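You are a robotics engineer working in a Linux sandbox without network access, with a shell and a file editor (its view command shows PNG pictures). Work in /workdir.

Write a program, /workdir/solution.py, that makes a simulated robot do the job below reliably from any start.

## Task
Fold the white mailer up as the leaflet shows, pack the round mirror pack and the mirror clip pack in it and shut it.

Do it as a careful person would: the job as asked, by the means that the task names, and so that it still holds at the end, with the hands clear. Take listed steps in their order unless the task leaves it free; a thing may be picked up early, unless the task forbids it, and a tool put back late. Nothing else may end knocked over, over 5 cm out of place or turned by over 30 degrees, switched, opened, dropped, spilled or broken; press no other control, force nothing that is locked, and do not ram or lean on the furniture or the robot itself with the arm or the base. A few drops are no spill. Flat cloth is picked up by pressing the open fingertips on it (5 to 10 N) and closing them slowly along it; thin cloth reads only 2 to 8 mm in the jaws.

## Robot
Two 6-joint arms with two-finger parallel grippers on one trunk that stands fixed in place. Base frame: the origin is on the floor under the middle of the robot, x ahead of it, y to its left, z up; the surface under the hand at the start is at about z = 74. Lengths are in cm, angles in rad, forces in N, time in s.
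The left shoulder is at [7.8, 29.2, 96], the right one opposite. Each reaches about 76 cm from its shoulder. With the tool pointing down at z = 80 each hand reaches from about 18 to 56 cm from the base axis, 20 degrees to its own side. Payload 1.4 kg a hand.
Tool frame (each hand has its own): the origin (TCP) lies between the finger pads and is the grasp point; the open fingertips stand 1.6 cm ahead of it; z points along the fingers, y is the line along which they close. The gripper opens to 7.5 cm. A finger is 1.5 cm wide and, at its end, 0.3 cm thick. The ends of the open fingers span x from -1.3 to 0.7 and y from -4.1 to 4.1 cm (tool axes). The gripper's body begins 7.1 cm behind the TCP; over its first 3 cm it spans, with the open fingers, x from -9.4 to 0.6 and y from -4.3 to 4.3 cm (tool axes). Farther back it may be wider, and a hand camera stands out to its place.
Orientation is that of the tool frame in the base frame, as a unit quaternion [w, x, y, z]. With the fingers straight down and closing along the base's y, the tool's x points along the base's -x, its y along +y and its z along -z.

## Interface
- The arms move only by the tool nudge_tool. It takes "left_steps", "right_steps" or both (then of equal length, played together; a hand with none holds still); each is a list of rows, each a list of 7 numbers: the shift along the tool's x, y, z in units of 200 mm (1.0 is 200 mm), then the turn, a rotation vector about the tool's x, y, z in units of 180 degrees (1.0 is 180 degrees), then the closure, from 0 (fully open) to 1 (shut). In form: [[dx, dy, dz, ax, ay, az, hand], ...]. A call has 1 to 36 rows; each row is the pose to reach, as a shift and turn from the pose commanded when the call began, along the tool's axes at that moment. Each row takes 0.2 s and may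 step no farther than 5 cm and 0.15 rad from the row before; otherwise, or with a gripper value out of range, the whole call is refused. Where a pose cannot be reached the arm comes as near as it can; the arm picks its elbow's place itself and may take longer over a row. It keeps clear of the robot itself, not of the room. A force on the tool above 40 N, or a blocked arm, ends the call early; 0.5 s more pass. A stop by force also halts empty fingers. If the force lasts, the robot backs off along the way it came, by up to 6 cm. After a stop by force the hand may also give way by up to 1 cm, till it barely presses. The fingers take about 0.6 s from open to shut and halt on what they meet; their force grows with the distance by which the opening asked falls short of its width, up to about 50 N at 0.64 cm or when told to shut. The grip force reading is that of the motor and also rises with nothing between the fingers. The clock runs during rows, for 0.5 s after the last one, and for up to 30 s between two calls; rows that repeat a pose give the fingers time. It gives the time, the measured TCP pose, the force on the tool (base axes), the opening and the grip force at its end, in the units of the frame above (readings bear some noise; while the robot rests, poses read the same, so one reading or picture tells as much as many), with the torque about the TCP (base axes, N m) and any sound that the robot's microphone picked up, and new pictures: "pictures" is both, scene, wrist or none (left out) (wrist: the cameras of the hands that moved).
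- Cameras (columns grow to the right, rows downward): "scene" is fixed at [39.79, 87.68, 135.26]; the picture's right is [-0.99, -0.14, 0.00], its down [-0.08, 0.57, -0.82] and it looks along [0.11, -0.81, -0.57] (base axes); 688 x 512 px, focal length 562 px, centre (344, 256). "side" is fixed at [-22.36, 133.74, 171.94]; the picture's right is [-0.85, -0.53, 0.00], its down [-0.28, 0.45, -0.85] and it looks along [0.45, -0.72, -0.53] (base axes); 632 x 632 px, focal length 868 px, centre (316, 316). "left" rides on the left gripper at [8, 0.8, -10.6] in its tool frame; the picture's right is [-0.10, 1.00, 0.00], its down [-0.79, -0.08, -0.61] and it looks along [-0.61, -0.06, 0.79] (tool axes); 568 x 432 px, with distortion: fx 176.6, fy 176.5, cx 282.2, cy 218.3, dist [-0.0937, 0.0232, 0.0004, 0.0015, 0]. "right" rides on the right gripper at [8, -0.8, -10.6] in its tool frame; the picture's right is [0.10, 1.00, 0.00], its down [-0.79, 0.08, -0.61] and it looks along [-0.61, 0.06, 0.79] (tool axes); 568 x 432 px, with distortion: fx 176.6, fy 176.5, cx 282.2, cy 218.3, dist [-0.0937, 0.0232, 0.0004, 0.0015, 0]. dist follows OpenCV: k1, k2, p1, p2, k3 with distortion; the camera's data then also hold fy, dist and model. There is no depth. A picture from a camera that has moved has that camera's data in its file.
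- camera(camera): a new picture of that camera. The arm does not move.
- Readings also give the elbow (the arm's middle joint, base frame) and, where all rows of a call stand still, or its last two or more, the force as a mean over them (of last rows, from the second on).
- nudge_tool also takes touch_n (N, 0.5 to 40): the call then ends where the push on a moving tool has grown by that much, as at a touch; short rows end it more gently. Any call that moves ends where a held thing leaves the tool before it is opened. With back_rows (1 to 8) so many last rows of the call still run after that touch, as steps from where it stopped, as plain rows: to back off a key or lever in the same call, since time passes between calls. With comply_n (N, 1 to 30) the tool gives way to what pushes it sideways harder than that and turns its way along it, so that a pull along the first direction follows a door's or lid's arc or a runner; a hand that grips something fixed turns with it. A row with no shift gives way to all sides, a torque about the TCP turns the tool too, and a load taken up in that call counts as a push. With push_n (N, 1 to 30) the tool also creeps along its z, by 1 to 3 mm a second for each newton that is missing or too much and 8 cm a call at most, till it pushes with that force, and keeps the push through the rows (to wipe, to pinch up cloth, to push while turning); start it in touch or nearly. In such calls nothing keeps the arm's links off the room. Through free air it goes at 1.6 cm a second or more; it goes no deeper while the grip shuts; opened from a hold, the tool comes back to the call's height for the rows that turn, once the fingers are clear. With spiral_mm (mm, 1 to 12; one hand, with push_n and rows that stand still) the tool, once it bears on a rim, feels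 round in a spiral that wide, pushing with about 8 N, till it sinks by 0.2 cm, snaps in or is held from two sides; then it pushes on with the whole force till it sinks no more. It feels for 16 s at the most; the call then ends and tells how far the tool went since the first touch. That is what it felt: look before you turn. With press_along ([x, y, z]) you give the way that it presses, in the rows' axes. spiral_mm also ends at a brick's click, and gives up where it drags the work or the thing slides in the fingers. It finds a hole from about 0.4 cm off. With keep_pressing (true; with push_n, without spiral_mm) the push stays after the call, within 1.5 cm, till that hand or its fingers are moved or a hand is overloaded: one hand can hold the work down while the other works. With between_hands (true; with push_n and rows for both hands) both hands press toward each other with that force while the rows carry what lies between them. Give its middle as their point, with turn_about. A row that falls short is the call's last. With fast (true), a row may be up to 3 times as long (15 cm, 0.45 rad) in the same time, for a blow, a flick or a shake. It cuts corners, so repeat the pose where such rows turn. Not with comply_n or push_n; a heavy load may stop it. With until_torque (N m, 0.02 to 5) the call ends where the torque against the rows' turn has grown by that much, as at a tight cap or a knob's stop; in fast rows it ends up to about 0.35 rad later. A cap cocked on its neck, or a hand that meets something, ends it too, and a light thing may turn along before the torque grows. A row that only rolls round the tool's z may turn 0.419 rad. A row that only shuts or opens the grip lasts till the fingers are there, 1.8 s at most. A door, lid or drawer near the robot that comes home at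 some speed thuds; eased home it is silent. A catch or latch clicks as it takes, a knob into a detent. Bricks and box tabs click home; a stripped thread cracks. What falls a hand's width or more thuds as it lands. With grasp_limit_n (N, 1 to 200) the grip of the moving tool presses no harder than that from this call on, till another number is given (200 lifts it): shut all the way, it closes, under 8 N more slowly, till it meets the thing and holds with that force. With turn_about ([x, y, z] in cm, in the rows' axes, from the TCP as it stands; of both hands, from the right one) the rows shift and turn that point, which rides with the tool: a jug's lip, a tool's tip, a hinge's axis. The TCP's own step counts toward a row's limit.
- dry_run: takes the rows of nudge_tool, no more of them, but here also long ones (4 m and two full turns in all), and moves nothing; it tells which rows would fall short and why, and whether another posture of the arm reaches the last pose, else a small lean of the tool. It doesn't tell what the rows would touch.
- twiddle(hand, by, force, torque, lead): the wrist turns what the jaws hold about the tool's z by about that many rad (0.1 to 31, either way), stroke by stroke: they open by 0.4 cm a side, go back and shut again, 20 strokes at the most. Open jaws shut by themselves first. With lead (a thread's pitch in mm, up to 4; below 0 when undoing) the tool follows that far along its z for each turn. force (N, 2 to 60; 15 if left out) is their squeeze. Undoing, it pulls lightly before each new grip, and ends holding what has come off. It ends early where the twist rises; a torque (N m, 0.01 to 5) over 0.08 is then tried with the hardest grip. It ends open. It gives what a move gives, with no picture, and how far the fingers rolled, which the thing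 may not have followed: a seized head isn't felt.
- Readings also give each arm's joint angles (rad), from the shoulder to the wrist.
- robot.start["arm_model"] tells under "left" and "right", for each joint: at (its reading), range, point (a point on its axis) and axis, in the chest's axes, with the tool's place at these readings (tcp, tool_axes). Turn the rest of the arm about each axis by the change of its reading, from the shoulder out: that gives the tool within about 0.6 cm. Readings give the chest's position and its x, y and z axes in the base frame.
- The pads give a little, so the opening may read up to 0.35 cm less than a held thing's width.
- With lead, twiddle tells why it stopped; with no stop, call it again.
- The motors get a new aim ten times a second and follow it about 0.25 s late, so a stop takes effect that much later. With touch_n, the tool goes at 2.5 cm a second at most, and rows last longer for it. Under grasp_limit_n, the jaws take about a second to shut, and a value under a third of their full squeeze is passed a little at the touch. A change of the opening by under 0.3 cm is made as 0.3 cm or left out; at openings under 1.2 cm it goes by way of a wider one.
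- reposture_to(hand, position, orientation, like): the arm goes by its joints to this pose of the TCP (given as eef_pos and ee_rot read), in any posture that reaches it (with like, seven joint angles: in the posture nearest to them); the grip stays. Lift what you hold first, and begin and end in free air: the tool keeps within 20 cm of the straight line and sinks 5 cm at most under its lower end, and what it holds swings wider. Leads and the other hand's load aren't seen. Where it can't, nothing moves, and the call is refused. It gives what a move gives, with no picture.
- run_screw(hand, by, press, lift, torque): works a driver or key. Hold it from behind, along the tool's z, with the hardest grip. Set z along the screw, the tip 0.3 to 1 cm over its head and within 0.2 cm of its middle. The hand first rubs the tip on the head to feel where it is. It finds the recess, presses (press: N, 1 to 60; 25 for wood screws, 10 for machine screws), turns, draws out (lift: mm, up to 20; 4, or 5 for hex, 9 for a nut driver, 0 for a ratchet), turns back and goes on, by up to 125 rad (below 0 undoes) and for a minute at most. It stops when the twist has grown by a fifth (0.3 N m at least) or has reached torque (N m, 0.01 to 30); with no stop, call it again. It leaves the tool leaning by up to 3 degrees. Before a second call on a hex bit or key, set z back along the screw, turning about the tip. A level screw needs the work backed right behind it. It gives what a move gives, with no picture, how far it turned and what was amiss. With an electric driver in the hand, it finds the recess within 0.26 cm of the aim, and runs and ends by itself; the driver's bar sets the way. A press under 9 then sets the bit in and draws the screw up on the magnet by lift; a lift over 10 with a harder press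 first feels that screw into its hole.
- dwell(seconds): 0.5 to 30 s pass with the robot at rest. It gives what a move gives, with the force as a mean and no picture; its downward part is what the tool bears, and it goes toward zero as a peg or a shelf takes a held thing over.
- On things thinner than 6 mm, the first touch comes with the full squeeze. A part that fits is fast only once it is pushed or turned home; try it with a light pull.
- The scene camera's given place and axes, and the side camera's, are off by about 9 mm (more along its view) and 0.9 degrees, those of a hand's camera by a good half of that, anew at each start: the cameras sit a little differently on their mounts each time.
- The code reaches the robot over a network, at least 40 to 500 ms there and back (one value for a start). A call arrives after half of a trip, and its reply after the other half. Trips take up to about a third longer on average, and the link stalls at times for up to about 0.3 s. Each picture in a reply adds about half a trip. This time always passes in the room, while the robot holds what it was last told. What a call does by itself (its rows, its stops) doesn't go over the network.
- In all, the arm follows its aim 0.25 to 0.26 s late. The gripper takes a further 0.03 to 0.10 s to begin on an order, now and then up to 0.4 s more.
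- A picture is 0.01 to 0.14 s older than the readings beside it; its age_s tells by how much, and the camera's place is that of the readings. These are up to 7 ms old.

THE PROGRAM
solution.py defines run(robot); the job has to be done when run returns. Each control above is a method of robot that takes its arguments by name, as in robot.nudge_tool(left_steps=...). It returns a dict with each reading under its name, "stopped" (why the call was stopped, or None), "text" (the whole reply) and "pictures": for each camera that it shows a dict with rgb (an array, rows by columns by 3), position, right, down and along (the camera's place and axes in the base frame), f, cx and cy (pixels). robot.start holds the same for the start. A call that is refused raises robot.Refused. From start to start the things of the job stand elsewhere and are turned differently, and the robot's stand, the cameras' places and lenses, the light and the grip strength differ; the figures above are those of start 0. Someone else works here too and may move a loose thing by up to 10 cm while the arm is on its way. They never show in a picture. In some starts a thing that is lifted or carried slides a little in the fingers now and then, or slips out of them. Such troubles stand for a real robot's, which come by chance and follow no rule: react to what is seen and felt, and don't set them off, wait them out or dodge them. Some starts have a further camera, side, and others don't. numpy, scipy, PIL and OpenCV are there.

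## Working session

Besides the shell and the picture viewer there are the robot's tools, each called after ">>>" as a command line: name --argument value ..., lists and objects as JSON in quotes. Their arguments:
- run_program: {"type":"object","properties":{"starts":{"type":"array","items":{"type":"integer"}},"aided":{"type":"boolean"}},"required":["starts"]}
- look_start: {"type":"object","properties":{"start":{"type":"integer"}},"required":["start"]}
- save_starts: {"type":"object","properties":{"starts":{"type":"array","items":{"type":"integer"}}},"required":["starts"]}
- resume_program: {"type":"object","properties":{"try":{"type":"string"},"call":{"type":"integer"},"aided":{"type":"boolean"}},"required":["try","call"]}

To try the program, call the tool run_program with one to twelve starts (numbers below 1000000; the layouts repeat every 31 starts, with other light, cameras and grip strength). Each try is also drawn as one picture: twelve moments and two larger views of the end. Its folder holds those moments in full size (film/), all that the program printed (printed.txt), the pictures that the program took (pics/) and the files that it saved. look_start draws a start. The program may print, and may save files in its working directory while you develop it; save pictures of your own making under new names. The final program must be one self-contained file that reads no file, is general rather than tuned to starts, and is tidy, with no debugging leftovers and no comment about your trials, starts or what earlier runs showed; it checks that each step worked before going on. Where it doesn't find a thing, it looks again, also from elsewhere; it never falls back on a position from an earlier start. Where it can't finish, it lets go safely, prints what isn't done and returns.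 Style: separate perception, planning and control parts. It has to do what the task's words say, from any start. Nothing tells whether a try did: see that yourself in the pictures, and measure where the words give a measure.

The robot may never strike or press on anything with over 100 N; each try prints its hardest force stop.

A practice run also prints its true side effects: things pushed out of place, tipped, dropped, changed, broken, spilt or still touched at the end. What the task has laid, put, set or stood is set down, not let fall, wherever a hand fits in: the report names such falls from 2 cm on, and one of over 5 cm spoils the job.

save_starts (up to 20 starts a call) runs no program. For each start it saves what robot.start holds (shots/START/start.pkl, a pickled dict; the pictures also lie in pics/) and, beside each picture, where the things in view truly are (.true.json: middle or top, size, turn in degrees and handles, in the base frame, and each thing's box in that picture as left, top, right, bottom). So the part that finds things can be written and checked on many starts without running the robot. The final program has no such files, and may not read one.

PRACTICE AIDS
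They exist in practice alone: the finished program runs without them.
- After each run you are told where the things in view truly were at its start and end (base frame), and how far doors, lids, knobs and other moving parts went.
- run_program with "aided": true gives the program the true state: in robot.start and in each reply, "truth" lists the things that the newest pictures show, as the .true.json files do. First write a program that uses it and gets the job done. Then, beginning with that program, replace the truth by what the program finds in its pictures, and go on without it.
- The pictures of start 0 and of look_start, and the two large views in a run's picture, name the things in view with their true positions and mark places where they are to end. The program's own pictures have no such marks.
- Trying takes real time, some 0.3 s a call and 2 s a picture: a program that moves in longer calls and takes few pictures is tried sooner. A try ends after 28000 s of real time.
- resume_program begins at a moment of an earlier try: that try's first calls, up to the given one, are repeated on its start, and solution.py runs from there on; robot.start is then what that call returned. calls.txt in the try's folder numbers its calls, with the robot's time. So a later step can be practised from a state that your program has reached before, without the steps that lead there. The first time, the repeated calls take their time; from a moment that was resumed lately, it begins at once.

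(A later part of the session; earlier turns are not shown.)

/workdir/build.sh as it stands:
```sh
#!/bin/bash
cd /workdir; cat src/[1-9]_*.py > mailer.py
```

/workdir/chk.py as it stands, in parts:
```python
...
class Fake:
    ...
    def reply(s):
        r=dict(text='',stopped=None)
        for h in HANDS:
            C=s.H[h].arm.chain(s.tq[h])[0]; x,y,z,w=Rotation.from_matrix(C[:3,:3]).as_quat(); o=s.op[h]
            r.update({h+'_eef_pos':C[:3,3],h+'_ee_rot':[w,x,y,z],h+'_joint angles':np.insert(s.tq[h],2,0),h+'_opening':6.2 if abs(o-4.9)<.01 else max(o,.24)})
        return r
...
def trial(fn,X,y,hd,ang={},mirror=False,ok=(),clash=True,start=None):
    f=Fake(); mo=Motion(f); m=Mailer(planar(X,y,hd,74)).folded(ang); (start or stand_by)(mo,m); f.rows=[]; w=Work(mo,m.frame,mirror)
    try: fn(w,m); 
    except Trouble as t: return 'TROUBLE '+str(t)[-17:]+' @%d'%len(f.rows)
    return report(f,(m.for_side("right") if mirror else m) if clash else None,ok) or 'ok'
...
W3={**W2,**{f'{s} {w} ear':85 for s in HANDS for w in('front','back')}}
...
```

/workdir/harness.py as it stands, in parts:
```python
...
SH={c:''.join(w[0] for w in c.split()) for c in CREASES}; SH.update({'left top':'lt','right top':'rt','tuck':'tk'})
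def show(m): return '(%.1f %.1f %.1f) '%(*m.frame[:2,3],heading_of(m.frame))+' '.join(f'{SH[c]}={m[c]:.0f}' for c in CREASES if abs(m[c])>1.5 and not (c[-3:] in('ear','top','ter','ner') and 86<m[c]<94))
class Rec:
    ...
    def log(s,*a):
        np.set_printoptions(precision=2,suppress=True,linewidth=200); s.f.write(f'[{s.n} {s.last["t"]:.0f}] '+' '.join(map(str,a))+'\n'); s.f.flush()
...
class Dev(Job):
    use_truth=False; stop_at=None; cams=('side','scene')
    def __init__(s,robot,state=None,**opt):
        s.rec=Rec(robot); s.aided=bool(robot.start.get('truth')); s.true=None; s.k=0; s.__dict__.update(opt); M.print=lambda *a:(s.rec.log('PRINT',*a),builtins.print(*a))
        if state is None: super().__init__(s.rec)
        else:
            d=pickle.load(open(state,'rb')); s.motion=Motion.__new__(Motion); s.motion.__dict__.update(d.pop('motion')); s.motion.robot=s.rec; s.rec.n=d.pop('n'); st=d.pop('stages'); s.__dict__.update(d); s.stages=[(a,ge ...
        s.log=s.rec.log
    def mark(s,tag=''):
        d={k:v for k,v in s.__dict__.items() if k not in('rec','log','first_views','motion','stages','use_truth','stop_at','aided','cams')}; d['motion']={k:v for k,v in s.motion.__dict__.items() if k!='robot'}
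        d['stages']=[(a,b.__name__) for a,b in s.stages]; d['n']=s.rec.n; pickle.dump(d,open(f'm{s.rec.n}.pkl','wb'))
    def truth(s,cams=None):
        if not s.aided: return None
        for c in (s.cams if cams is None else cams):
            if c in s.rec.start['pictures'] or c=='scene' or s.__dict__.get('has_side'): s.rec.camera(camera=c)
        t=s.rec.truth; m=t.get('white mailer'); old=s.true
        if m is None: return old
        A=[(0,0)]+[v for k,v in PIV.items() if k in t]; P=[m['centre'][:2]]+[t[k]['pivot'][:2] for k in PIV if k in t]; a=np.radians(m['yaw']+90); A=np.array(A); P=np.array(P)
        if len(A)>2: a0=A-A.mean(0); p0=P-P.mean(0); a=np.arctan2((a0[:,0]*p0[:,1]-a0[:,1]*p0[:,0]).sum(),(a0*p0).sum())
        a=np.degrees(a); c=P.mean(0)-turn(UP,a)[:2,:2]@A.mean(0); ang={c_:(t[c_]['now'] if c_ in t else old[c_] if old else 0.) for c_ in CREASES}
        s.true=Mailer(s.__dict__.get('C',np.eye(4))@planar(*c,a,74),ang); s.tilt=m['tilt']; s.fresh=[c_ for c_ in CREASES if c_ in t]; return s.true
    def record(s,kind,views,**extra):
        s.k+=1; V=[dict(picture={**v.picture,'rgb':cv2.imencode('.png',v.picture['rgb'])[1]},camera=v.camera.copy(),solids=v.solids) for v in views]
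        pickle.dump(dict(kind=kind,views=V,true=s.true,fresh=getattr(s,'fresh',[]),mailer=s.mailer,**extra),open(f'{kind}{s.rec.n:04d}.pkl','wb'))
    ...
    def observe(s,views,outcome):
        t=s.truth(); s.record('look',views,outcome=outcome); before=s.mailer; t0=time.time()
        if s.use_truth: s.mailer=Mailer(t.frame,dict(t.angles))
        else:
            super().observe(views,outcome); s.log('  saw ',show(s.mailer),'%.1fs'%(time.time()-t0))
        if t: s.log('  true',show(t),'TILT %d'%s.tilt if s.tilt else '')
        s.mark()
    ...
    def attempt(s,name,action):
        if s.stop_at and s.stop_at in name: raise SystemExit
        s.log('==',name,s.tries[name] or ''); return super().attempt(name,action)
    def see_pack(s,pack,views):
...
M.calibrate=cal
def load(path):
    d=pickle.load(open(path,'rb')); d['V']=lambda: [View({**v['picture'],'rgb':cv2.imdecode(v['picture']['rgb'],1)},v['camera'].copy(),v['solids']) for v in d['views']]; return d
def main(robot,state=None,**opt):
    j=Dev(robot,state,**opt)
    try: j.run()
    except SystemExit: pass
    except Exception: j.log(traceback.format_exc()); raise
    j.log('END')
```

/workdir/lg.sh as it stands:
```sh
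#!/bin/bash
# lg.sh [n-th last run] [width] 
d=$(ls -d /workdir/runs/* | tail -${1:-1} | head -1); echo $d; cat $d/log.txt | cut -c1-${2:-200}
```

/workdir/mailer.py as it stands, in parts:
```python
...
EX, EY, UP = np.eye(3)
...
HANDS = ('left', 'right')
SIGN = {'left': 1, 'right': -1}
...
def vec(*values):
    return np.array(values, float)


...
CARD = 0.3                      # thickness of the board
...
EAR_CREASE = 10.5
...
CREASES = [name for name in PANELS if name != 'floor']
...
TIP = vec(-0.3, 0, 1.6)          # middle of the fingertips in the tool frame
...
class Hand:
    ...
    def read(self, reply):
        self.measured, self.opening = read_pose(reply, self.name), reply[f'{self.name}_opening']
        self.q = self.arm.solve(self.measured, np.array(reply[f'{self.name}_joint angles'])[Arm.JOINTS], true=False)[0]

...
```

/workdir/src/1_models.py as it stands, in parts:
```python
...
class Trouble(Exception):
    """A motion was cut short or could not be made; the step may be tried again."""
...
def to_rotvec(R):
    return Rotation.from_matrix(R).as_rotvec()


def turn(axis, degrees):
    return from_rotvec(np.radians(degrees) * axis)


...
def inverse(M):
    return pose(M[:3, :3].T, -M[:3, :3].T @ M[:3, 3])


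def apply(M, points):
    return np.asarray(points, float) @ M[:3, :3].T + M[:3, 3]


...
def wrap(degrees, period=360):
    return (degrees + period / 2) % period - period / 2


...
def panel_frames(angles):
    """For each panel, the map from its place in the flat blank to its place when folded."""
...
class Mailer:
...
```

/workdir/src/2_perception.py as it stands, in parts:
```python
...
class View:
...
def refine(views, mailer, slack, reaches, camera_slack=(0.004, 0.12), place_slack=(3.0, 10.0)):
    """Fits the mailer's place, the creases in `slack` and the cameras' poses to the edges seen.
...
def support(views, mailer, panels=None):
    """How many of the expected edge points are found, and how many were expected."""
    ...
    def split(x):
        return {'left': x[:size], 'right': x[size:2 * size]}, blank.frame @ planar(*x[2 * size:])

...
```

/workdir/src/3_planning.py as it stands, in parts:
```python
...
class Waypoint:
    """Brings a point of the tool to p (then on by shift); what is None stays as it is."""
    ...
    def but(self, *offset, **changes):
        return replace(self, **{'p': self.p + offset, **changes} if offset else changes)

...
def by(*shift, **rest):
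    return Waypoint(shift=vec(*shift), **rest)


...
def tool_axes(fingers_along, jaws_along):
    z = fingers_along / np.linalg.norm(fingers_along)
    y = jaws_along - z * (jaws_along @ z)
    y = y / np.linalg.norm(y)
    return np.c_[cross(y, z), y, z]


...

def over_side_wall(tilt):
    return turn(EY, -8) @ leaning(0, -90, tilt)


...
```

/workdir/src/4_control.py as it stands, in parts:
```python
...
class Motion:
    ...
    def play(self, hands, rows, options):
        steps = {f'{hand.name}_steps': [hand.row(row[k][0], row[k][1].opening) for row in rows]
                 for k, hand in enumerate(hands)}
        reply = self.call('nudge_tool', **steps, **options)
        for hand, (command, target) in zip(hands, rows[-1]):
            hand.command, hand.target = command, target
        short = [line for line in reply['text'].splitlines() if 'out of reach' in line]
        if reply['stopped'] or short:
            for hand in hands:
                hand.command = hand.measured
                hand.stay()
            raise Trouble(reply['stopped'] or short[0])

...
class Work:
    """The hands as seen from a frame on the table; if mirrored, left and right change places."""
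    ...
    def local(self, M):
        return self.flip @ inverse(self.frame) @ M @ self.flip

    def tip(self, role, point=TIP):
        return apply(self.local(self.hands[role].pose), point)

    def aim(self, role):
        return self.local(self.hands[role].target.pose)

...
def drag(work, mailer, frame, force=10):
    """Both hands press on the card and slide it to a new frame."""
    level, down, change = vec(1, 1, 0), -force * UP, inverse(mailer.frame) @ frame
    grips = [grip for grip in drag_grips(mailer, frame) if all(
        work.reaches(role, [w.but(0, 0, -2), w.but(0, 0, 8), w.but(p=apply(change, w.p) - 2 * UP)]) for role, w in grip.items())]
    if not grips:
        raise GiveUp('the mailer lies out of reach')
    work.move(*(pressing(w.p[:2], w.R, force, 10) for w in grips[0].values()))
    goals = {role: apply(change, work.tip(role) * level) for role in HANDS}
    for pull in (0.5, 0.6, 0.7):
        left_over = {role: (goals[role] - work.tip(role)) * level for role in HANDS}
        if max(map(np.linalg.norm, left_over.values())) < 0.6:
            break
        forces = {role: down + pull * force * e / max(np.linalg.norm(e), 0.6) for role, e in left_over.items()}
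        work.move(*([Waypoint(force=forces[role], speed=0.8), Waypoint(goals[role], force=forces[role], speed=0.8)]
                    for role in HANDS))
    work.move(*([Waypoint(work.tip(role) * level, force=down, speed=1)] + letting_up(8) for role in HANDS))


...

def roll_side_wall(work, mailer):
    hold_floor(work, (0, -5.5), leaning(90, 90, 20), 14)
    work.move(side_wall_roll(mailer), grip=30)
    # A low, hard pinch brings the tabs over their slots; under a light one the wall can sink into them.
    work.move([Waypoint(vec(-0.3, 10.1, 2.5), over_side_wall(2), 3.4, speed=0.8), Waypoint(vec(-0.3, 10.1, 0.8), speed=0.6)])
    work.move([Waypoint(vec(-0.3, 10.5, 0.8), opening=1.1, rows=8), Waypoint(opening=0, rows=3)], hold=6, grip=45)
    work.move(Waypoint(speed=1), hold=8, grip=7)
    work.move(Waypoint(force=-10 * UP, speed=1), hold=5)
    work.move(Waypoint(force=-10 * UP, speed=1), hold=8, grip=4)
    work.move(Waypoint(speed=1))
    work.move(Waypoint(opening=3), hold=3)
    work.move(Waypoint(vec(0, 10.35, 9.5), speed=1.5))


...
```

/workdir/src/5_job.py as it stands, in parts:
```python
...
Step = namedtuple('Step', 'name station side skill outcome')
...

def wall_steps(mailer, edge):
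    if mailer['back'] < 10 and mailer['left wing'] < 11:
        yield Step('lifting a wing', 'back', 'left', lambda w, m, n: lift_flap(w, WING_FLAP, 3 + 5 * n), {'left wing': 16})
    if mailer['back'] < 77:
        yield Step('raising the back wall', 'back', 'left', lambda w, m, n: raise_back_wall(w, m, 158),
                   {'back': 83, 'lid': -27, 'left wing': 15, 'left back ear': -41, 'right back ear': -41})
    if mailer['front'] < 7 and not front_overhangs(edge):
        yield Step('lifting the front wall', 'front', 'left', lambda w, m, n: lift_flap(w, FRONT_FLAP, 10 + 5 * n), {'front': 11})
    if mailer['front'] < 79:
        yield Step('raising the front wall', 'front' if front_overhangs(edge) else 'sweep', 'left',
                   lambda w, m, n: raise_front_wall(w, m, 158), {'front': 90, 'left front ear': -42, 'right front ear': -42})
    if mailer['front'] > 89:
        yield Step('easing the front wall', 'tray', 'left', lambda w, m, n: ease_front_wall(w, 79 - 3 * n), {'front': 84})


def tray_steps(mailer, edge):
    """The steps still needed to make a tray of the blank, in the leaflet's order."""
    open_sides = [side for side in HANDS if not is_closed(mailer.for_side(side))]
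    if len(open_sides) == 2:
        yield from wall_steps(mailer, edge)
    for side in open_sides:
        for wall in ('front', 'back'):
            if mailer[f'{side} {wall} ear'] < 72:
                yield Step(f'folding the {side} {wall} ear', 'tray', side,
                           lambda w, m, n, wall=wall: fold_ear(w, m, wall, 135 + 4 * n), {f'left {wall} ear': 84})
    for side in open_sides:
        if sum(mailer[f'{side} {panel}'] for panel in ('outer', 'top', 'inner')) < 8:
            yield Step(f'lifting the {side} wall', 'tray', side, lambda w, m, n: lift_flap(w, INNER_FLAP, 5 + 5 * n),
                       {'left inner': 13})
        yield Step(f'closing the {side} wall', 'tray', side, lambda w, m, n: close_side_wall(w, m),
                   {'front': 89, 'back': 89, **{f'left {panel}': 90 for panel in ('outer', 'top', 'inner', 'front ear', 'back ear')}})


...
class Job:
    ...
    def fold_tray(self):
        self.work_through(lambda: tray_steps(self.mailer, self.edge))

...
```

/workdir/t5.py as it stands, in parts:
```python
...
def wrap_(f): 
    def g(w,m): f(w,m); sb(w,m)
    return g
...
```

View /workdir/v/m.png

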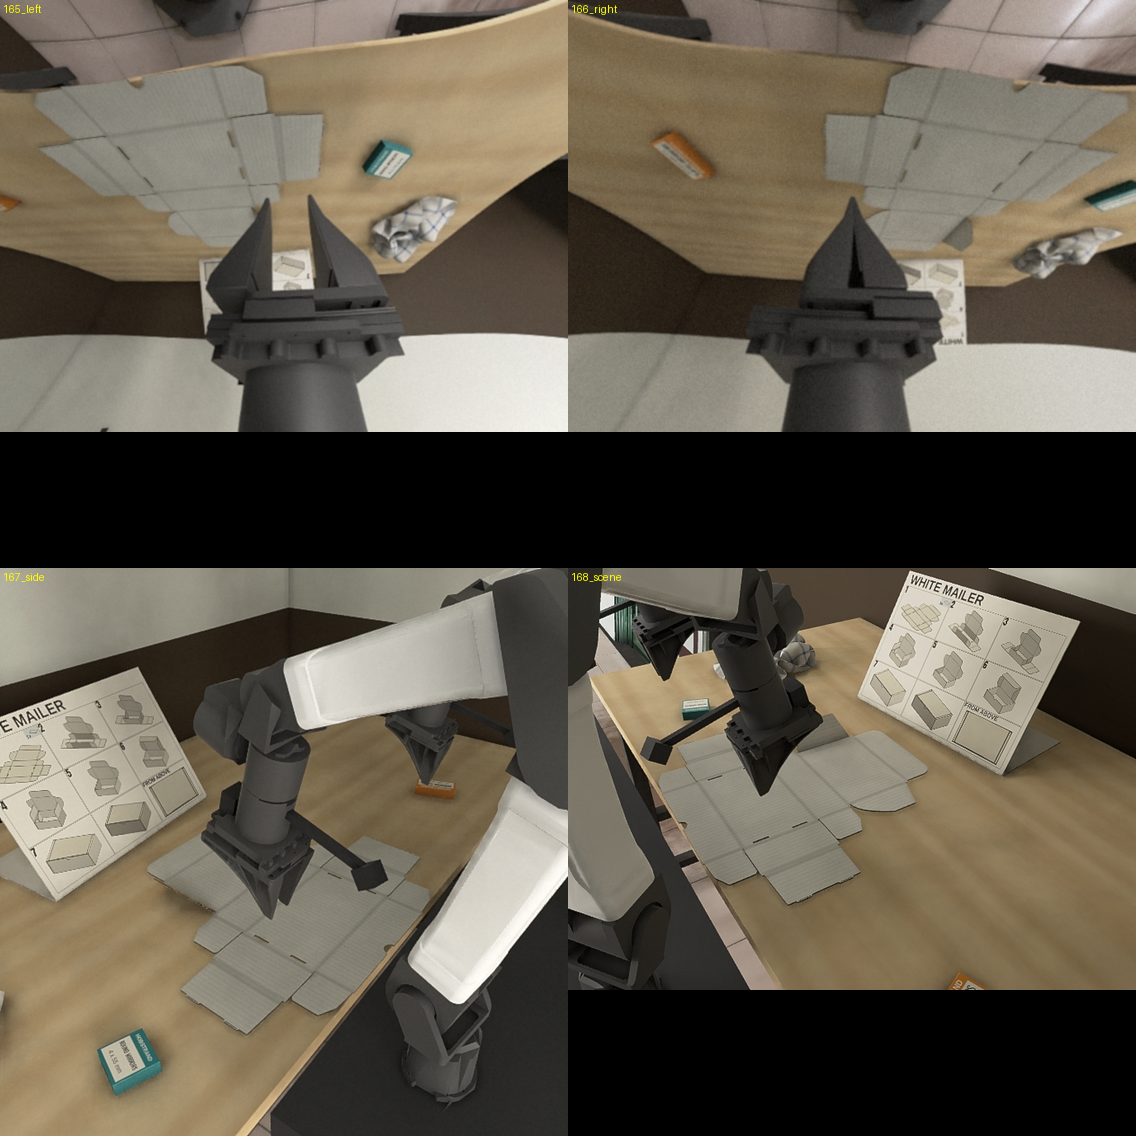

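```bash
cd /workdir; python3 - <<'E'
p='harness.py'; s=open(p).read()
s=s.replace("def truth(s,cams=None):","def truth(s,cams=None,outcome={}):").replace("ang={c_:(t[c_]['now'] if c_ in t else old[c_] if old else 0.) for c_ in CREASES}","ang={c_:(t[c_]['now'] if c_ in t else outcome.get(c_,old[c_] if old else 0.)) for c_ in CREASES}")
s=s.replace("t=s.truth(); s.record('look'","t=s.truth(outcome=outcome); s.record('look'")
s=s.replace("def show(m): return","def show(m,fresh=CREASES): return").replace("f'{SH[c]}={m[c]:.0f}' for","f'{SH[c]}{\"=\" if c in fresh else \"~\"}{m[c]:.0f}' for").replace("s.log('  true',show(t),","s.log('  true',show(t,s.fresh),")
open(p,'w').write(s)
E
cat > res.sh <<'E'
#!/bin/bash
# res.sh run call "options"
cat > /workdir/solution.py <<F
import sys; sys.path.insert(0,'/workdir')
import harness
def run(robot): harness.main(robot,$( [ "$1" = 0 ] && echo None || echo "'$(ls /workdir/runs/$1*/m$2.pkl)'" ),$3)
F
E
chmod +x res.sh; ./res.sh 071 92 use_truth=True; cat solution.py; sed -n 90,94p runs/071_start1/calls.txt
```

```text
import sys; sys.path.insert(0,'/workdir')
import harness
def run(robot): harness.main(robot,'/workdir/runs/071_start1/m92.pkl',use_truth=True)
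90 166.1 s camera
91 166.2 s camera
92 166.3 s camera
93 169.6 s nudge_tool
94 172.4 s nudge_tool
```

>>> resume_program --try "071_start1" --call 92 --aided true

```text
start 1: the program ran to its end; ended at 935 s after 283 calls; force stops 1, the hardest at 40 N; side effects: none; picture: runs/072_start1/film.png
truly, at the start (base frame, cm): white mailer middle [41.9, 0.4, 74.1], turned -102.0 degrees; round mirror pack middle [47.3, 37.3, 75.0], turned 138.0 degrees; white mailer inside top [42.3, 0.3, 74.3], turned -102.0 degrees; mirror clip pack middle [47.7, -33.3, 75.0], turned -54.0 degrees; white mailer right front ear middle [29.4, -10.8, 74.1], turned to -0.0 degrees (shut 90.0, open 0.0); white mailer left front ear middle [35.0, 15.6, 74.1], turned to -0.0 degrees (shut 90.0, open 0.0); white mailer right outer wall middle [38.9, -13.5, 74.1], turned to 0.0 degrees (shut 90.0, open 0.0); white mailer right wall top middle [38.1, -17.1, 74.1], turned to 0.0 degrees (shut 90.0, open 0.0); white mailer left wall top middle [45.6, 17.9, 74.1], turned to 0.0 degrees (shut 90.0, open 0.0); white mailer left outer wall middle [44.8, 14.3, 74.1], turned to 0.0 degrees (shut 90.0, open 0.0); white mailer right inner wall middle [37.4, -20.7, 74.1], turned to 0.0 degrees (shut 90.0, open 0.0); white mailer left inner wall middle [46.3, 21.4, 74.1], turned to 0.0 degrees (shut 90.0, open 0.0); white mailer front wall middle [32.1, 2.4, 74.1], turned to 0.0 degrees (shut 90.0, open 0.0); white mailer right back ear middle [48.7, -14.9, 74.1], turned to 0.0 degrees (shut 90.0, open 0.0); white mailer left back ear middle [54.3, 11.5, 74.1], turned to 0.0 degrees (shut 90.0, open 0.0); white mailer back wall middle [51.7, -1.7, 74.1], turned to -0.0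 degrees (shut 90.0, open 0.0)
truly, at the end (base frame, cm): white mailer middle [40.7, -0.1, 74.1], turned -91.0 degrees; round mirror pack middle [38.0, 43.4, 75.0], turned 160.0 degrees; white mailer inside top [41.1, -0.1, 74.3], turned -91.0 degrees; mirror clip pack middle [37.2, -43.5, 75.0], turned 20.0 degrees; white mailer left wall top middle [41.0, 15.0, 79.7], turned to 32.7 degrees (shut 90.0, open 0.0); white mailer left inner wall middle [41.0, 11.9, 81.2], turned to 75.2 degrees (shut 90.0, open 0.0); white mailer right front ear middle [36.5, -10.9, 77.5], turned to 81.2 degrees (shut 90.0, open 0.0); white mailer left front ear middle [37.1, 10.8, 77.5], turned to 84.6 degrees (shut 90.0, open 0.0); white mailer left outer wall middle [41.0, 12.8, 76.8], turned to 51.5 degrees (shut 90.0, open 0.0); white mailer right inner wall middle [40.2, -21.6, 74.2], turned to -0.0 degrees (shut 90.0, open 0.0); white mailer right wall top middle [40.2, -18.0, 74.2], turned to -0.0 degrees (shut 90.0, open 0.0); white mailer left lid wing middle [51.5, 11.8, 86.6], turned to 13.8 degrees (shut 90.0, open 0.0); white mailer right lid wing middle [51.4, -12.6, 86.2], turned to 0.1 degrees (shut 90.0, open 0.0); white mailer right outer wall middle [40.3, -14.3, 74.2], turned to 0.1 degrees (shut 90.0, open 0.0); white mailer right back ear middle [44.3, -11.0, 77.6], turned to 83.2 degrees (shut 90.0, open 0.0); white mailer left back ear middle [44.8, 10.5, 77.6], turned to 85.7 degrees (shut 90.0, open 0.0)
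truly, parts that move: white mailer right front ear turns from 90 (shut) to 0 (open) degrees: -0 at the start, -71.3 to 137.4 on the way, 81.2 at the end; white mailer left front ear turns from 90 (shut) to 0 (open) degrees: -0 at the start, -71.3 to 137.8 on the way, 84.6 at the end; white mailer right outer wall turns from 90 (shut) to 0 (open) degrees: 0 at the start, 0 to 0.1 on the way, 0.1 at the end; white mailer right wall top turns from 90 (shut) to 0 (open) degrees: 0 at the start, 0 to 0 on the way, -0 at the end; white mailer left wall top turns from 90 (shut) to 0 (open) degrees: 0 at the start, -3.9 to 59.7 on the way, 32.7 at the end; white mailer left outer wall turns from 90 (shut) to 0 (open) degrees: 0 at the start, -0.1 to 90.9 on the way, 51.5 at the end; white mailer right inner wall turns from 90 (shut) to 0 (open) degrees: 0 at the start, 0 to 0 on the way, -0 at the end; white mailer left inner wall turns from 90 (shut) to 0 (open) degrees: 0 at the start, 0 to 125.2 on the way, 75.2 at the end
Trouble with moving the mailer for front: stopped in row 8 (left hand): the force on the tool passed its limit at 40 N (the readings are from after the stop); the commanded pose is now the measured one
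Trouble with moving the mailer for front: stopped in row 6 (right hand): the arm was blocked (hand on something outside); the commanded pose is now the measured one
Trouble with lifting the left wall: the fingers did not catch the edge of a flap
Trouble with closing the left wall: stopped in row 9 (left hand): the arm was blocked (hand on something outside); the commanded pose is now the measured one
Gave up (closing the left wall failed 4 times). Not done: folding the tray, packing, shutting the lid.
```

```bash
cd /workdir; ./lg.sh
```

```text
/workdir/runs/072_start1
[97 168]   true (34.4 6.2 -1.9)  
[97 168] == lifting a wing 
[109 196]   true (34.3 5.9 -2.0) lw~16 
[109 196] == raising the back wall 
[124 262]   true (33.8 6.2 0.8) b~83 l~-27 lbe=-39 lw=14 rbe=-39 
[124 262] == moving the mailer for front 
[126 272]   STOP stopped in row 8 (left hand): the force on the tool passed its limit at 40 N (the readings are from after the stop); the commanded pose is now the measured one
[126 272] PRINT Trouble with moving the mailer for front: stopped in row 8 (left hand): the force on the tool passed its limit at 40 N (the readings are from after the stop); the commanded pose is now
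[139 287]   true (35.2 5.6 1.6) b~83 l=-28 lbe=-39 lw=14 rbe=-39 
[139 287] == moving the mailer for front 1
[142 300]   STOP stopped in row 6 (right hand): the arm was blocked (hand on something outside); the commanded pose is now the measured one
[142 300] PRINT Trouble with moving the mailer for front: stopped in row 6 (right hand): the arm was blocked (hand on something outside); the commanded pose is now the measured one
[155 315]   true (39.0 2.5 -0.3) b~83 l~-28 lbe=-37 lw=14 rbe=-37 
[155 315] == moving the mailer for front 2
[163 331]   true (39.9 1.8 0.3) b~83 l~-28 lbe=-37 lw=14 rbe=-37 
[163 331] == lifting the front wall 
[177 373]   true (40.0 1.8 0.3) f~11 b~83 l~-28 lbe=-37 lw=14 rbe=-37 
[177 373] == raising the front wall 
[189 429]   true (40.6 2.0 -2.6) f~90 b~83 l~-28 lfe=-40 lbe=-37 lw=14 rfe=-40 rbe=-37 
[189 429] == easing the front wall 
[197 451]   true (40.6 2.0 -2.6) f~84 b~83 l~-28 lfe=-40 lbe=-37 lw=14 rfe=-40 rbe=-37 
[197 451] == folding the left front ear 
[207 492]   true (40.6 2.0 -2.9) f~84 b~83 l~-28 lfe=82 lbe=-37 lw=14 rfe=-40 rbe=-37 
[207 492] == folding the left back ear 
[218 536]   true (40.6 2.0 -2.9) f~84 b~83 l~-28 lfe=82 lbe=86 lw=14 rfe=-40 rbe=-37 
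[218 536] == folding the right front ear 
[228 577]   true (40.6 2.0 -2.9) f~84 b~83 l~-28 lfe=82 lbe=86 lw=14 rfe=82 rbe=-37 
[228 577] == folding the right back ear 
[239 621]   true (40.6 2.0 -2.9) f~84 b~83 l~-28 lfe=82 lbe=86 lw=14 rfe=82 rbe=84 
[239 621] == lifting the left wall 
[254 657] PRINT Trouble with lifting the left wall: the fingers did not catch the edge of a flap
[266 667]   true (40.6 2.5 -3.7) f~84 b~83 l~-28 lfe=82 lbe=85 lw=14 rfe=81 rbe=84 
[267 670] == moving the mailer for tray 
[277 689]   true (39.9 -0.0 -0.3) f~84 b~83 l~-28 lfe=82 lbe=85 lw=14 rfe=81 rbe=84 
[277 689] == lifting the left wall 1
[289 722]   true (39.9 0.1 -0.5) f~84 b~83 l~-28 lfe=82 lbe=86 lw=14 lt=-2 li=14 rfe=81 rbe=83 
[289 722] == closing the left wall 
[309 776]   true (39.9 0.1 -0.5) f~89 b~89 l~-28 lfe=84 lbe=86 lw=15 lo=51 lt=27 li=72 rfe=81 rbe=83 
[309 776] == closing the left wall 1
[316 806]   STOP stopped in row 9 (left hand): the arm was blocked (hand on something outside); the commanded pose is now the measured one
[316 806] PRINT Trouble with closing the left wall: stopped in row 9 (left hand): the arm was blocked (hand on something outside); the commanded pose is now the measured one
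[329 820]   true (39.9 0.1 -0.8) f~89 b~89 l~-28 lfe=84 lbe=86 lw=15 lo=51 lt=27 li=72 rfe=81 rbe=83 
[329 820] == closing the left wall 2
[349 875]   true (40.0 0.1 -1.1) f~89 b~89 l~-28 lfe=84 lbe=86 lw=14 lo=52 lt=34 li=75 rfe=81 rbe=83 
[349 875] == closing the left wall 3
[369 928]   true (40.0 0.1 -1.1) f~89 b~89 l~-28 lfe=85 lbe=86 lw=14 lo=52 lt=33 li=75 rfe=81 rbe=83 
[369 928] == closing the left wall 4
[369 928] PRINT Gave up (closing the left wall failed 4 times). Not done: folding the tray, packing, shutting the lid.
[375 935] END
```

```bash
cd /workdir; ls runs/072_start1/pics | tail -5; ls runs/072_start1/film; python3 - <<'E'
from harness import *
for n in (189,197,239,289,309):
    d=load(f'runs/072_start1/look{n:04d}.pkl'); V=d['V'](); t=d['true']
    m=refine(V,t,{c:8 for c in CREASES},(10,6,4,3,3)); print(n,show(t,d['fresh']),'\n   ',show(m),support(V,m))
E
```

```text
409_right.png
410_side.json
410_side.png
411_scene.json
411_scene.png
00_0s.png
01_57s.png
02_100s.png
03_166s.png
04_222s.png
05_331s.png
06_451s.png
07_611s.png
08_668s.png
09_776s.png
10_866s.png
11_935s.png
189 (40.6 2.0 -2.6) f~90 b~83 l~-28 lfe=-40 lbe=-37 lw=14 rfe=-40 rbe=-37 
    (40.7 2.0 -2.7) f=95 b=84 l=-30 lfe=-41 lbe=-37 lw=11 rfe=-40 rbe=-38 rw=-2 (490, 525)
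197 (40.6 2.0 -2.6) f~84 b~83 l~-28 lfe=-40 lbe=-37 lw=14 rfe=-40 rbe=-37 
    (40.7 2.0 -2.6) f=86 b=84 l=-30 lfe=-41 lbe=-37 lw=12 rfe=-39 rbe=-38 rw=-2 (490, 540)
239 (40.6 2.0 -2.9) f~84 b~83 l~-28 lfe=82 lbe=86 lw=14 rfe=82 rbe=84 
    (40.6 2.1 -2.6) f=82 b=78 l=-31 tk=2 lfe=82 lw=12 rfe=83 rbe=86 rw=-2 ri=-2 (473, 546)
289 (39.9 0.1 -0.5) f~84 b~83 l~-28 lfe=82 lbe=86 lw=14 lt=-2 li=14 rfe=81 rbe=83 
    (39.9 0.0 -0.5) f=89 b=80 l=-32 tk=3 lfe=82 lw=12 li=14 rfe=81 rbe=83 rw=-2 ri=-2 (446, 526)
309 (39.9 0.1 -0.5) f~89 b~89 l~-28 lfe=84 lbe=86 lw=15 lo=51 lt=27 li=72 rfe=81 rbe=83 
    (40.0 0.1 -0.5) f=86 b=86 l=-32 lfe=85 lbe=82 lw=17 lo=49 lt=27 li=73 rfe=81 rbe=84 rw=-2 ri=-2 (430, 530)
```

```bash
cd /workdir; python3 - <<'E'
p='harness.py'; s=open(p).read()
s=s.replace("""        s.true=Mailer(s.__dict__""","""        fresh=[c_ for c_ in CREASES if c_ in t]; Rm=turn(UP,a)
        def slope(k): v=Rm.T@np.array(t[k]['axis'])*SIGN[k.split()[0]]; return v
        for wall,sg in (('front',-1),('back',1)):
            ks=[k for k in (f'left {wall} ear',f'right {wall} ear') if k in t]
            if wall not in t and ks: v=slope(ks[0]); ang[wall]=np.degrees(np.arctan2(sg*v[2],v[0])); fresh.append(wall)
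        ks=[k for k in ('left wing','right wing') if k in t]
        if 'lid' not in t and ks: v=slope(ks[0]); ang['lid']=wrap(np.degrees(np.arctan2(v[2],v[0]))-ang['back']); fresh.append('lid')
        s.true=Mailer(s.__dict__""").replace("s.fresh=[c_ for c_ in CREASES if c_ in t]","s.fresh=fresh")
s=s.replace("""def load(path):""","""_move=Work.move
def move(s,left=None,right=None,hold=1,grip=None):
    try: _move(s,left,right,hold,grip)
    finally:
        j=JOB[0] if JOB else None
        if j and j.verbose and j.verbose in j.current:
            o=[]
            for role,r in zip(HANDS,(left,right)):
                if r is not None:
                    h=s.hands[role]; F=(s.flip@inverse(s.frame))[:3,:3]@np.array(j.rec.last[h.name+'_wrist_force']); tip=s.tip(role); rot=np.degrees(to_rotvec(s.local(h.pose)[:3,:3]@s.aim(role)[:3,:3].T))
                    o+=[role[0],tip.round(1),'err',(tip-apply(s.aim(role),TIP)).round(1),'rot',rot.round(),'F',F.round(),'o',h.opening]
            if j.deep:
                keep=j.true; j.rec.truth={}; t=j.truth(j.deep); o+=['\\n        ',show(t,j.fresh)]
            j.log('    .',*o)
Work.move=move; JOB=[]
def load(path):""").replace("use_truth=False; stop_at=None;","use_truth=False; stop_at=None; verbose=None; deep=None; current=''; steps=999;").replace("    j=Dev(robot,state,**opt)\n","    j=Dev(robot,state,**opt); JOB.append(j)\n")
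s=s.replace("        s.log('==',name,","        s.steps-=1; s.current=name\n        if s.steps<0: raise SystemExit\n        s.log('==',name,").replace("'use_truth','stop_at',","'use_truth','stop_at','verbose','deep','steps',")
open(p,'w').write(s)
p='src/4_control.py'; s=open(p).read()
s=s.replace("raise Trouble(reply['stopped'] or short[0])","raise Trouble((reply['stopped'] or short[0]).split(';')[0])")
open(p,'w').write(s)
E
./build.sh; ./res.sh 072 289 "use_truth=True,verbose='closing',deep=('side','scene'),steps=1"
```

```text
(no output)
```

>>> resume_program --try "072_start1" --call 289 --aided true

```text
start 1: the program ran to its end; ended at 746 s after 16 calls; force stops 1, the hardest at 40 N; side effects: none; picture: runs/073_start1/film.png
truly, at the start (base frame, cm): white mailer middle [41.9, 0.4, 74.1], turned -102.0 degrees; round mirror pack middle [47.3, 37.3, 75.0], turned 138.0 degrees; white mailer inside top [42.3, 0.3, 74.3], turned -102.0 degrees; mirror clip pack middle [47.7, -33.3, 75.0], turned -54.0 degrees; white mailer right front ear middle [29.4, -10.8, 74.1], turned to -0.0 degrees (shut 90.0, open 0.0); white mailer left front ear middle [35.0, 15.6, 74.1], turned to -0.0 degrees (shut 90.0, open 0.0); white mailer right outer wall middle [38.9, -13.5, 74.1], turned to 0.0 degrees (shut 90.0, open 0.0); white mailer right wall top middle [38.1, -17.1, 74.1], turned to 0.0 degrees (shut 90.0, open 0.0); white mailer left wall top middle [45.6, 17.9, 74.1], turned to 0.0 degrees (shut 90.0, open 0.0); white mailer left outer wall middle [44.8, 14.3, 74.1], turned to 0.0 degrees (shut 90.0, open 0.0); white mailer right inner wall middle [37.4, -20.7, 74.1], turned to 0.0 degrees (shut 90.0, open 0.0); white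 mailer left inner wall middle [46.3, 21.4, 74.1], turned to 0.0 degrees (shut 90.0, open 0.0); white mailer front wall middle [32.1, 2.4, 74.1], turned to 0.0 degrees (shut 90.0, open 0.0); white mailer right back ear middle [48.7, -14.9, 74.1], turned to 0.0 degrees (shut 90.0, open 0.0); white mailer left back ear middle [54.3, 11.5, 74.1], turned to 0.0 degrees (shut 90.0, open 0.0); white mailer back wall middle [51.7, -1.7, 74.1], turned to -0.0 degrees (shut 90.0, open 0.0)
truly, at the end (base frame, cm): white mailer middle [34.2, 6.0, 74.1], turned -91.0 degrees; round mirror pack middle [38.0, 43.4, 75.0], turned 160.0 degrees; white mailer inside top [34.6, 6.0, 74.3], turned -91.0 degrees; mirror clip pack middle [37.2, -43.5, 75.0], turned 20.0 degrees; white mailer right front ear middle [30.2, -4.9, 77.4], turned to 81.4 degrees (shut 90.0, open 0.0); white mailer left front ear middle [30.7, 17.0, 77.4], turned to 81.6 degrees (shut 90.0, open 0.0); white mailer right inner wall middle [33.7, -15.5, 74.2], turned to -0.0 degrees (shut 90.0, open 0.0); white mailer right wall top middle [33.8, -11.9, 74.2], turned to -0.0 degrees (shut 90.0, open 0.0); white mailer left inner wall middle [34.7, 27.4, 74.9], turned to 14.3 degrees (shut 90.0, open 0.0); white mailer right back ear middle [38.4, -5.0, 78.0], turned to 83.4 degrees (shut 90.0, open 0.0); white mailer right outer wall middle [33.9, -8.2, 74.2], turned to 0.1 degrees (shut 90.0, open 0.0); white mailer left wall top middle [34.6, 23.9, 74.2], turned to -1.5 degrees (shut 90.0, open 0.0); white mailer left outer wall middle [34.5, 20.2, 74.2], turned to 0.2 degrees (shut 90.0, open 0.0); white mailer left back ear middle [38.9, 16.6, 78.0], turned to 85.6 degrees (shut 90.0, open 0.0); white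 mailer right lid wing middle [46.5, -6.5, 85.6], turned to 0.1 degrees (shut 90.0, open 0.0); white mailer left lid wing middle [46.6, 17.8, 86.0], turned to 14.5 degrees (shut 90.0, open 0.0)
truly, parts that move: white mailer right front ear turns from 90 (shut) to 0 (open) degrees: -0 at the start, -71.3 to 137.4 on the way, 81.4 at the end; white mailer left front ear turns from 90 (shut) to 0 (open) degrees: -0 at the start, -71.3 to 137.8 on the way, 81.6 at the end; white mailer right outer wall turns from 90 (shut) to 0 (open) degrees: 0 at the start, 0 to 0.1 on the way, 0.1 at the end; white mailer right wall top turns from 90 (shut) to 0 (open) degrees: 0 at the start, 0 to 0 on the way, -0 at the end; white mailer left wall top turns from 90 (shut) to 0 (open) degrees: 0 at the start, -1.6 to 1 on the way, -1.5 at the end; white mailer left outer wall turns from 90 (shut) to 0 (open) degrees: 0 at the start, -0.1 to 0.5 on the way, 0.2 at the end; white mailer right inner wall turns from 90 (shut) to 0 (open) degrees: 0 at the start, 0 to 0 on the way, -0 at the end; white mailer left inner wall turns from 90 (shut) to 0 (open) degrees: 0 at the start, 0 to 37.2 on the way, 14.3 at the end
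```

```bash
cd /workdir; ./lg.sh | sed -E 's/ (rfe|rbe|lw|l)[=~]-?[0-9]+//g'
```

```text
/workdir/runs/073_start1
[294 724]   true (39.9 0.1 -0.5) f=89 b=77 lfe=82 lbe=86 lt=-2 li=14 
[295 726] == moving the mailer for back 
[305 746]   true (33.5 6.2 -1.1) f=89 b=77 lfe=82 lbe=86 li=14 
[305 746] END
```

```bash
cd /workdir; python3 - <<'E'
p='src/3_planning.py'; s=open(p).read()
s=s.replace('''def over_side_wall(tilt):''','''def ear_handle(mailer, wall, angle):
    """The jaws on an ear that is folded in, with its wall at this angle."""
    up = EX if wall == 'back' else -EX
    frame = panel_frames({**mailer.angles, wall: angle})[f'left {wall} ear']
    R = frame[:3, :3] @ tool_axes(-up - (0.5 if wall == 'back' else -0.15) * EY, -UP)
    return Waypoint(apply(frame, 11.2 * up + vec(0, EAR_CREASE + 3.8, CARD / 2)), R)


def over_side_wall(tilt):''')
open(p,'w').write(s)
p='src/4_control.py'; s=open(p).read()
s=s.replace('''def roll_side_wall(''','''def right_wall(work, mailer, wall):
    """Pushes an ear down on the floor, which sets its wall upright."""
    grip = ear_handle(mailer, wall, mailer[wall])
    work.move([grip.but(-2, 0, 7, opening=3.6), grip.but(-0.5, 0, 3), grip.but(speed=1)])
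    work.move(Waypoint(opening=0), hold=6, grip=8)
    work.move(ear_handle(mailer, wall, 92).but(force=-4 * UP, speed=0.4), hold=5)
    work.move(Waypoint(opening=3.6), hold=3)
    work.move([by(-0.5, 0, 3, speed=1.5), by(-2, 0, 4)])


def roll_side_wall(''')
a=s.index("    goals = {role: apply(change"); b=s.index("    work.move(*([Waypoint(work.tip(role) * level, force=down")
s=s[:a]+'''    goals, pull, distance = {role: apply(change, work.tip(role) * level) for role in HANDS}, 0.5, np.inf
    for _ in range(30):
        tips = {role: work.tip(role) * level for role in HANDS}
        distance, before = max(np.linalg.norm(goals[role] - tips[role]) for role in HANDS), distance
        pull += 0.1 * (distance > before - 0.3)
        if distance < 0.4 or pull > 0.85:
            break
        ways = {role: (goals[role] - tips[role]) / max(distance, 0.8) for role in HANDS}
        work.move(*(Waypoint(tips[role] + min(distance + 0.3, 2) * way, force=down + pull * force * way, speed=0.8)
                    for role, way in ways.items()), hold=0)
'''+s[b:]
open(p,'w').write(s)
p='src/5_job.py'; s=open(p).read()
s=s.replace("def wall_steps(mailer, edge):\n","def wall_steps(mailer, edge):\n    \"\"\"The front and the back wall can be overfolded only while their ears stand out.\"\"\"\n")
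s=s.replace("    if len(open_sides) == 2:\n        yield from","    if max(mailer[name] for name in CREASES if name.endswith('ear')) < 40:\n        yield from")
s=s.replace("mailer['back'] < 77","mailer['back'] < 74").replace("mailer['front'] < 79","mailer['front'] < 76")
s=s.replace('''        yield Step(f'closing the''','''        for wall in ('back', 'front'):
            if mailer[wall] < 83 and tries[f'righting the {wall} wall'] <= tries[f'closing the {side} wall']:
                yield Step(f'righting the {wall} wall', 'tray', side, lambda w, m, n, wall=wall: right_wall(w, m, wall), {wall: 88})
        yield Step(f'closing the''').replace("def tray_steps(mailer, edge):","def tray_steps(mailer, edge, tries):").replace("tray_steps(self.mailer, self.edge)","tray_steps(self.mailer, self.edge, self.tries)")
open(p,'w').write(s)
E
./build.sh; cat > t11.py <<'E'
from t5 import *
for wall in ('back','front'):
    for P in ((40,0,0),(38,2.5,-5),(41.5,-2.5,5)): print(wall,P,trial(wrap_(lambda w,m: right_wall(w,m,wall)),*P,{**W3,'back':77,'front':78},ok=(f'left {wall} ear',)))
E
python3 t11.py;  ./res.sh 072 124 "use_truth=True,verbose='moving',deep=('side',),stop_at='lifting'"
```

```text
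back (40, 0, 0) ok
back (38, 2.5, -5) ok
back (41.5, -2.5, 5) ok
front (40, 0, 0) ok
front (38, 2.5, -5) ok
front (41.5, -2.5, 5) ok
```

>>> resume_program --try "072_start1" --call 124 --aided true

```text
start 1: the program ran to its end; ended at 385 s after 137 calls; force stops 0; side effects: none; picture: runs/074_start1/film.png
truly, at the start (base frame, cm): white mailer middle [41.9, 0.4, 74.1], turned -102.0 degrees; round mirror pack middle [47.3, 37.3, 75.0], turned 138.0 degrees; white mailer inside top [42.3, 0.3, 74.3], turned -102.0 degrees; mirror clip pack middle [47.7, -33.3, 75.0], turned -54.0 degrees; white mailer right front ear middle [29.4, -10.8, 74.1], turned to -0.0 degrees (shut 90.0, open 0.0); white mailer left front ear middle [35.0, 15.6, 74.1], turned to -0.0 degrees (shut 90.0, open 0.0); white mailer right outer wall middle [38.9, -13.5, 74.1], turned to 0.0 degrees (shut 90.0, open 0.0); white mailer right wall top middle [38.1, -17.1, 74.1], turned to 0.0 degrees (shut 90.0, open 0.0); white mailer left wall top middle [45.6, 17.9, 74.1], turned to 0.0 degrees (shut 90.0, open 0.0); white mailer left outer wall middle [44.8, 14.3, 74.1], turned to 0.0 degrees (shut 90.0, open 0.0); white mailer right inner wall middle [37.4, -20.7, 74.1], turned to 0.0 degrees (shut 90.0, open 0.0); white mailer left inner wall middle [46.3, 21.4, 74.1], turned to 0.0 degrees (shut 90.0, open 0.0); white mailer front wall middle [32.1, 2.4, 74.1], turned to 0.0 degrees (shut 90.0, open 0.0); white mailer right back ear middle [48.7, -14.9, 74.1], turned to 0.0 degrees (shut 90.0, open 0.0); white mailer left back ear middle [54.3, 11.5, 74.1], turned to 0.0 degrees (shut 90.0, open 0.0); white mailer back wall middle [51.7, -1.7, 74.1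], turned to -0.0 degrees (shut 90.0, open 0.0)
truly, at the end (base frame, cm): white mailer middle [40.1, 1.2, 74.1], turned -96.0 degrees; round mirror pack middle [38.0, 43.4, 75.0], turned 160.0 degrees; white mailer inside top [40.5, 1.2, 74.3], turned -96.0 degrees; mirror clip pack middle [37.2, -43.5, 75.0], turned 20.0 degrees; white mailer right lid wing middle [50.3, -12.1, 86.1], turned to 0.1 degrees (shut 90.0, open 0.0); white mailer right inner wall middle [37.9, -20.2, 74.2], turned to 0.0 degrees (shut 90.0, open 0.0); white mailer right wall top middle [38.3, -16.6, 74.2], turned to 0.0 degrees (shut 90.0, open 0.0); white mailer left front ear middle [31.6, 15.6, 74.2], turned to 0.0 degrees (shut 90.0, open 0.0); white mailer right outer wall middle [38.7, -12.9, 74.2], turned to 0.0 degrees (shut 90.0, open 0.0); white mailer left wall top middle [41.9, 19.0, 74.2], turned to -0.0 degrees (shut 90.0, open 0.0); white mailer left lid wing middle [52.3, 12.2, 86.5], turned to 14.2 degrees (shut 90.0, open 0.0); white mailer left inner wall middle [42.3, 22.6, 74.2], turned to -0.0 degrees (shut 90.0, open 0.0); white mailer right front ear middle [28.9, -11.2, 74.2], turned to 0.0 degrees (shut 90.0, open 0.0); white mailer left outer wall middle [41.5, 15.4, 74.2], turned to 0.0 degrees (shut 90.0, open 0.0); white mailer right back ear middle [47.7, -12.5, 77.1], turned to -37.6 degrees (shut 90.0, open 0.0); white mailer left back ear middle [50.3, 13.1, 77.1], turned to -37.7 degrees (shut 90.0, open 0.0)
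truly, parts that move: white mailer right front ear turns from 90 (shut) to 0 (open) degrees: -0 at the start, -0 to -0 on the way, 0 at the end; white mailer left front ear turns from 90 (shut) to 0 (open) degrees: -0 at the start, -0 to 0.1 on the way, 0 at the end; white mailer right outer wall turns from 90 (shut) to 0 (open) degrees: 0 at the start, 0 to 0.1 on the way, 0 at the end; white mailer right wall top turns from 90 (shut) to 0 (open) degrees: 0 at the start, 0 to 0 on the way, 0 at the end; white mailer left wall top turns from 90 (shut) to 0 (open) degrees: 0 at the start, 0 to 0 on the way, -0 at the end; white mailer left outer wall turns from 90 (shut) to 0 (open) degrees: 0 at the start, 0 to 0.2 on the way, 0 at the end; white mailer right inner wall turns from 90 (shut) to 0 (open) degrees: 0 at the start, 0 to 0 on the way, 0 at the end; white mailer left inner wall turns from 90 (shut) to 0 (open) degrees: 0 at the start, 0 to 0 on the way, -0 at the end
Trouble with moving the mailer for front: stopped in row 6 (left hand): the arm was blocked (hand on something outside)
Trouble with moving the mailer for front: stopped in row 5 (right hand): the arm was blocked (hand on something outside)
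Gave up (moving the mailer for front failed 4 times). Not done: folding the tray, packing, shutting the lid.
```

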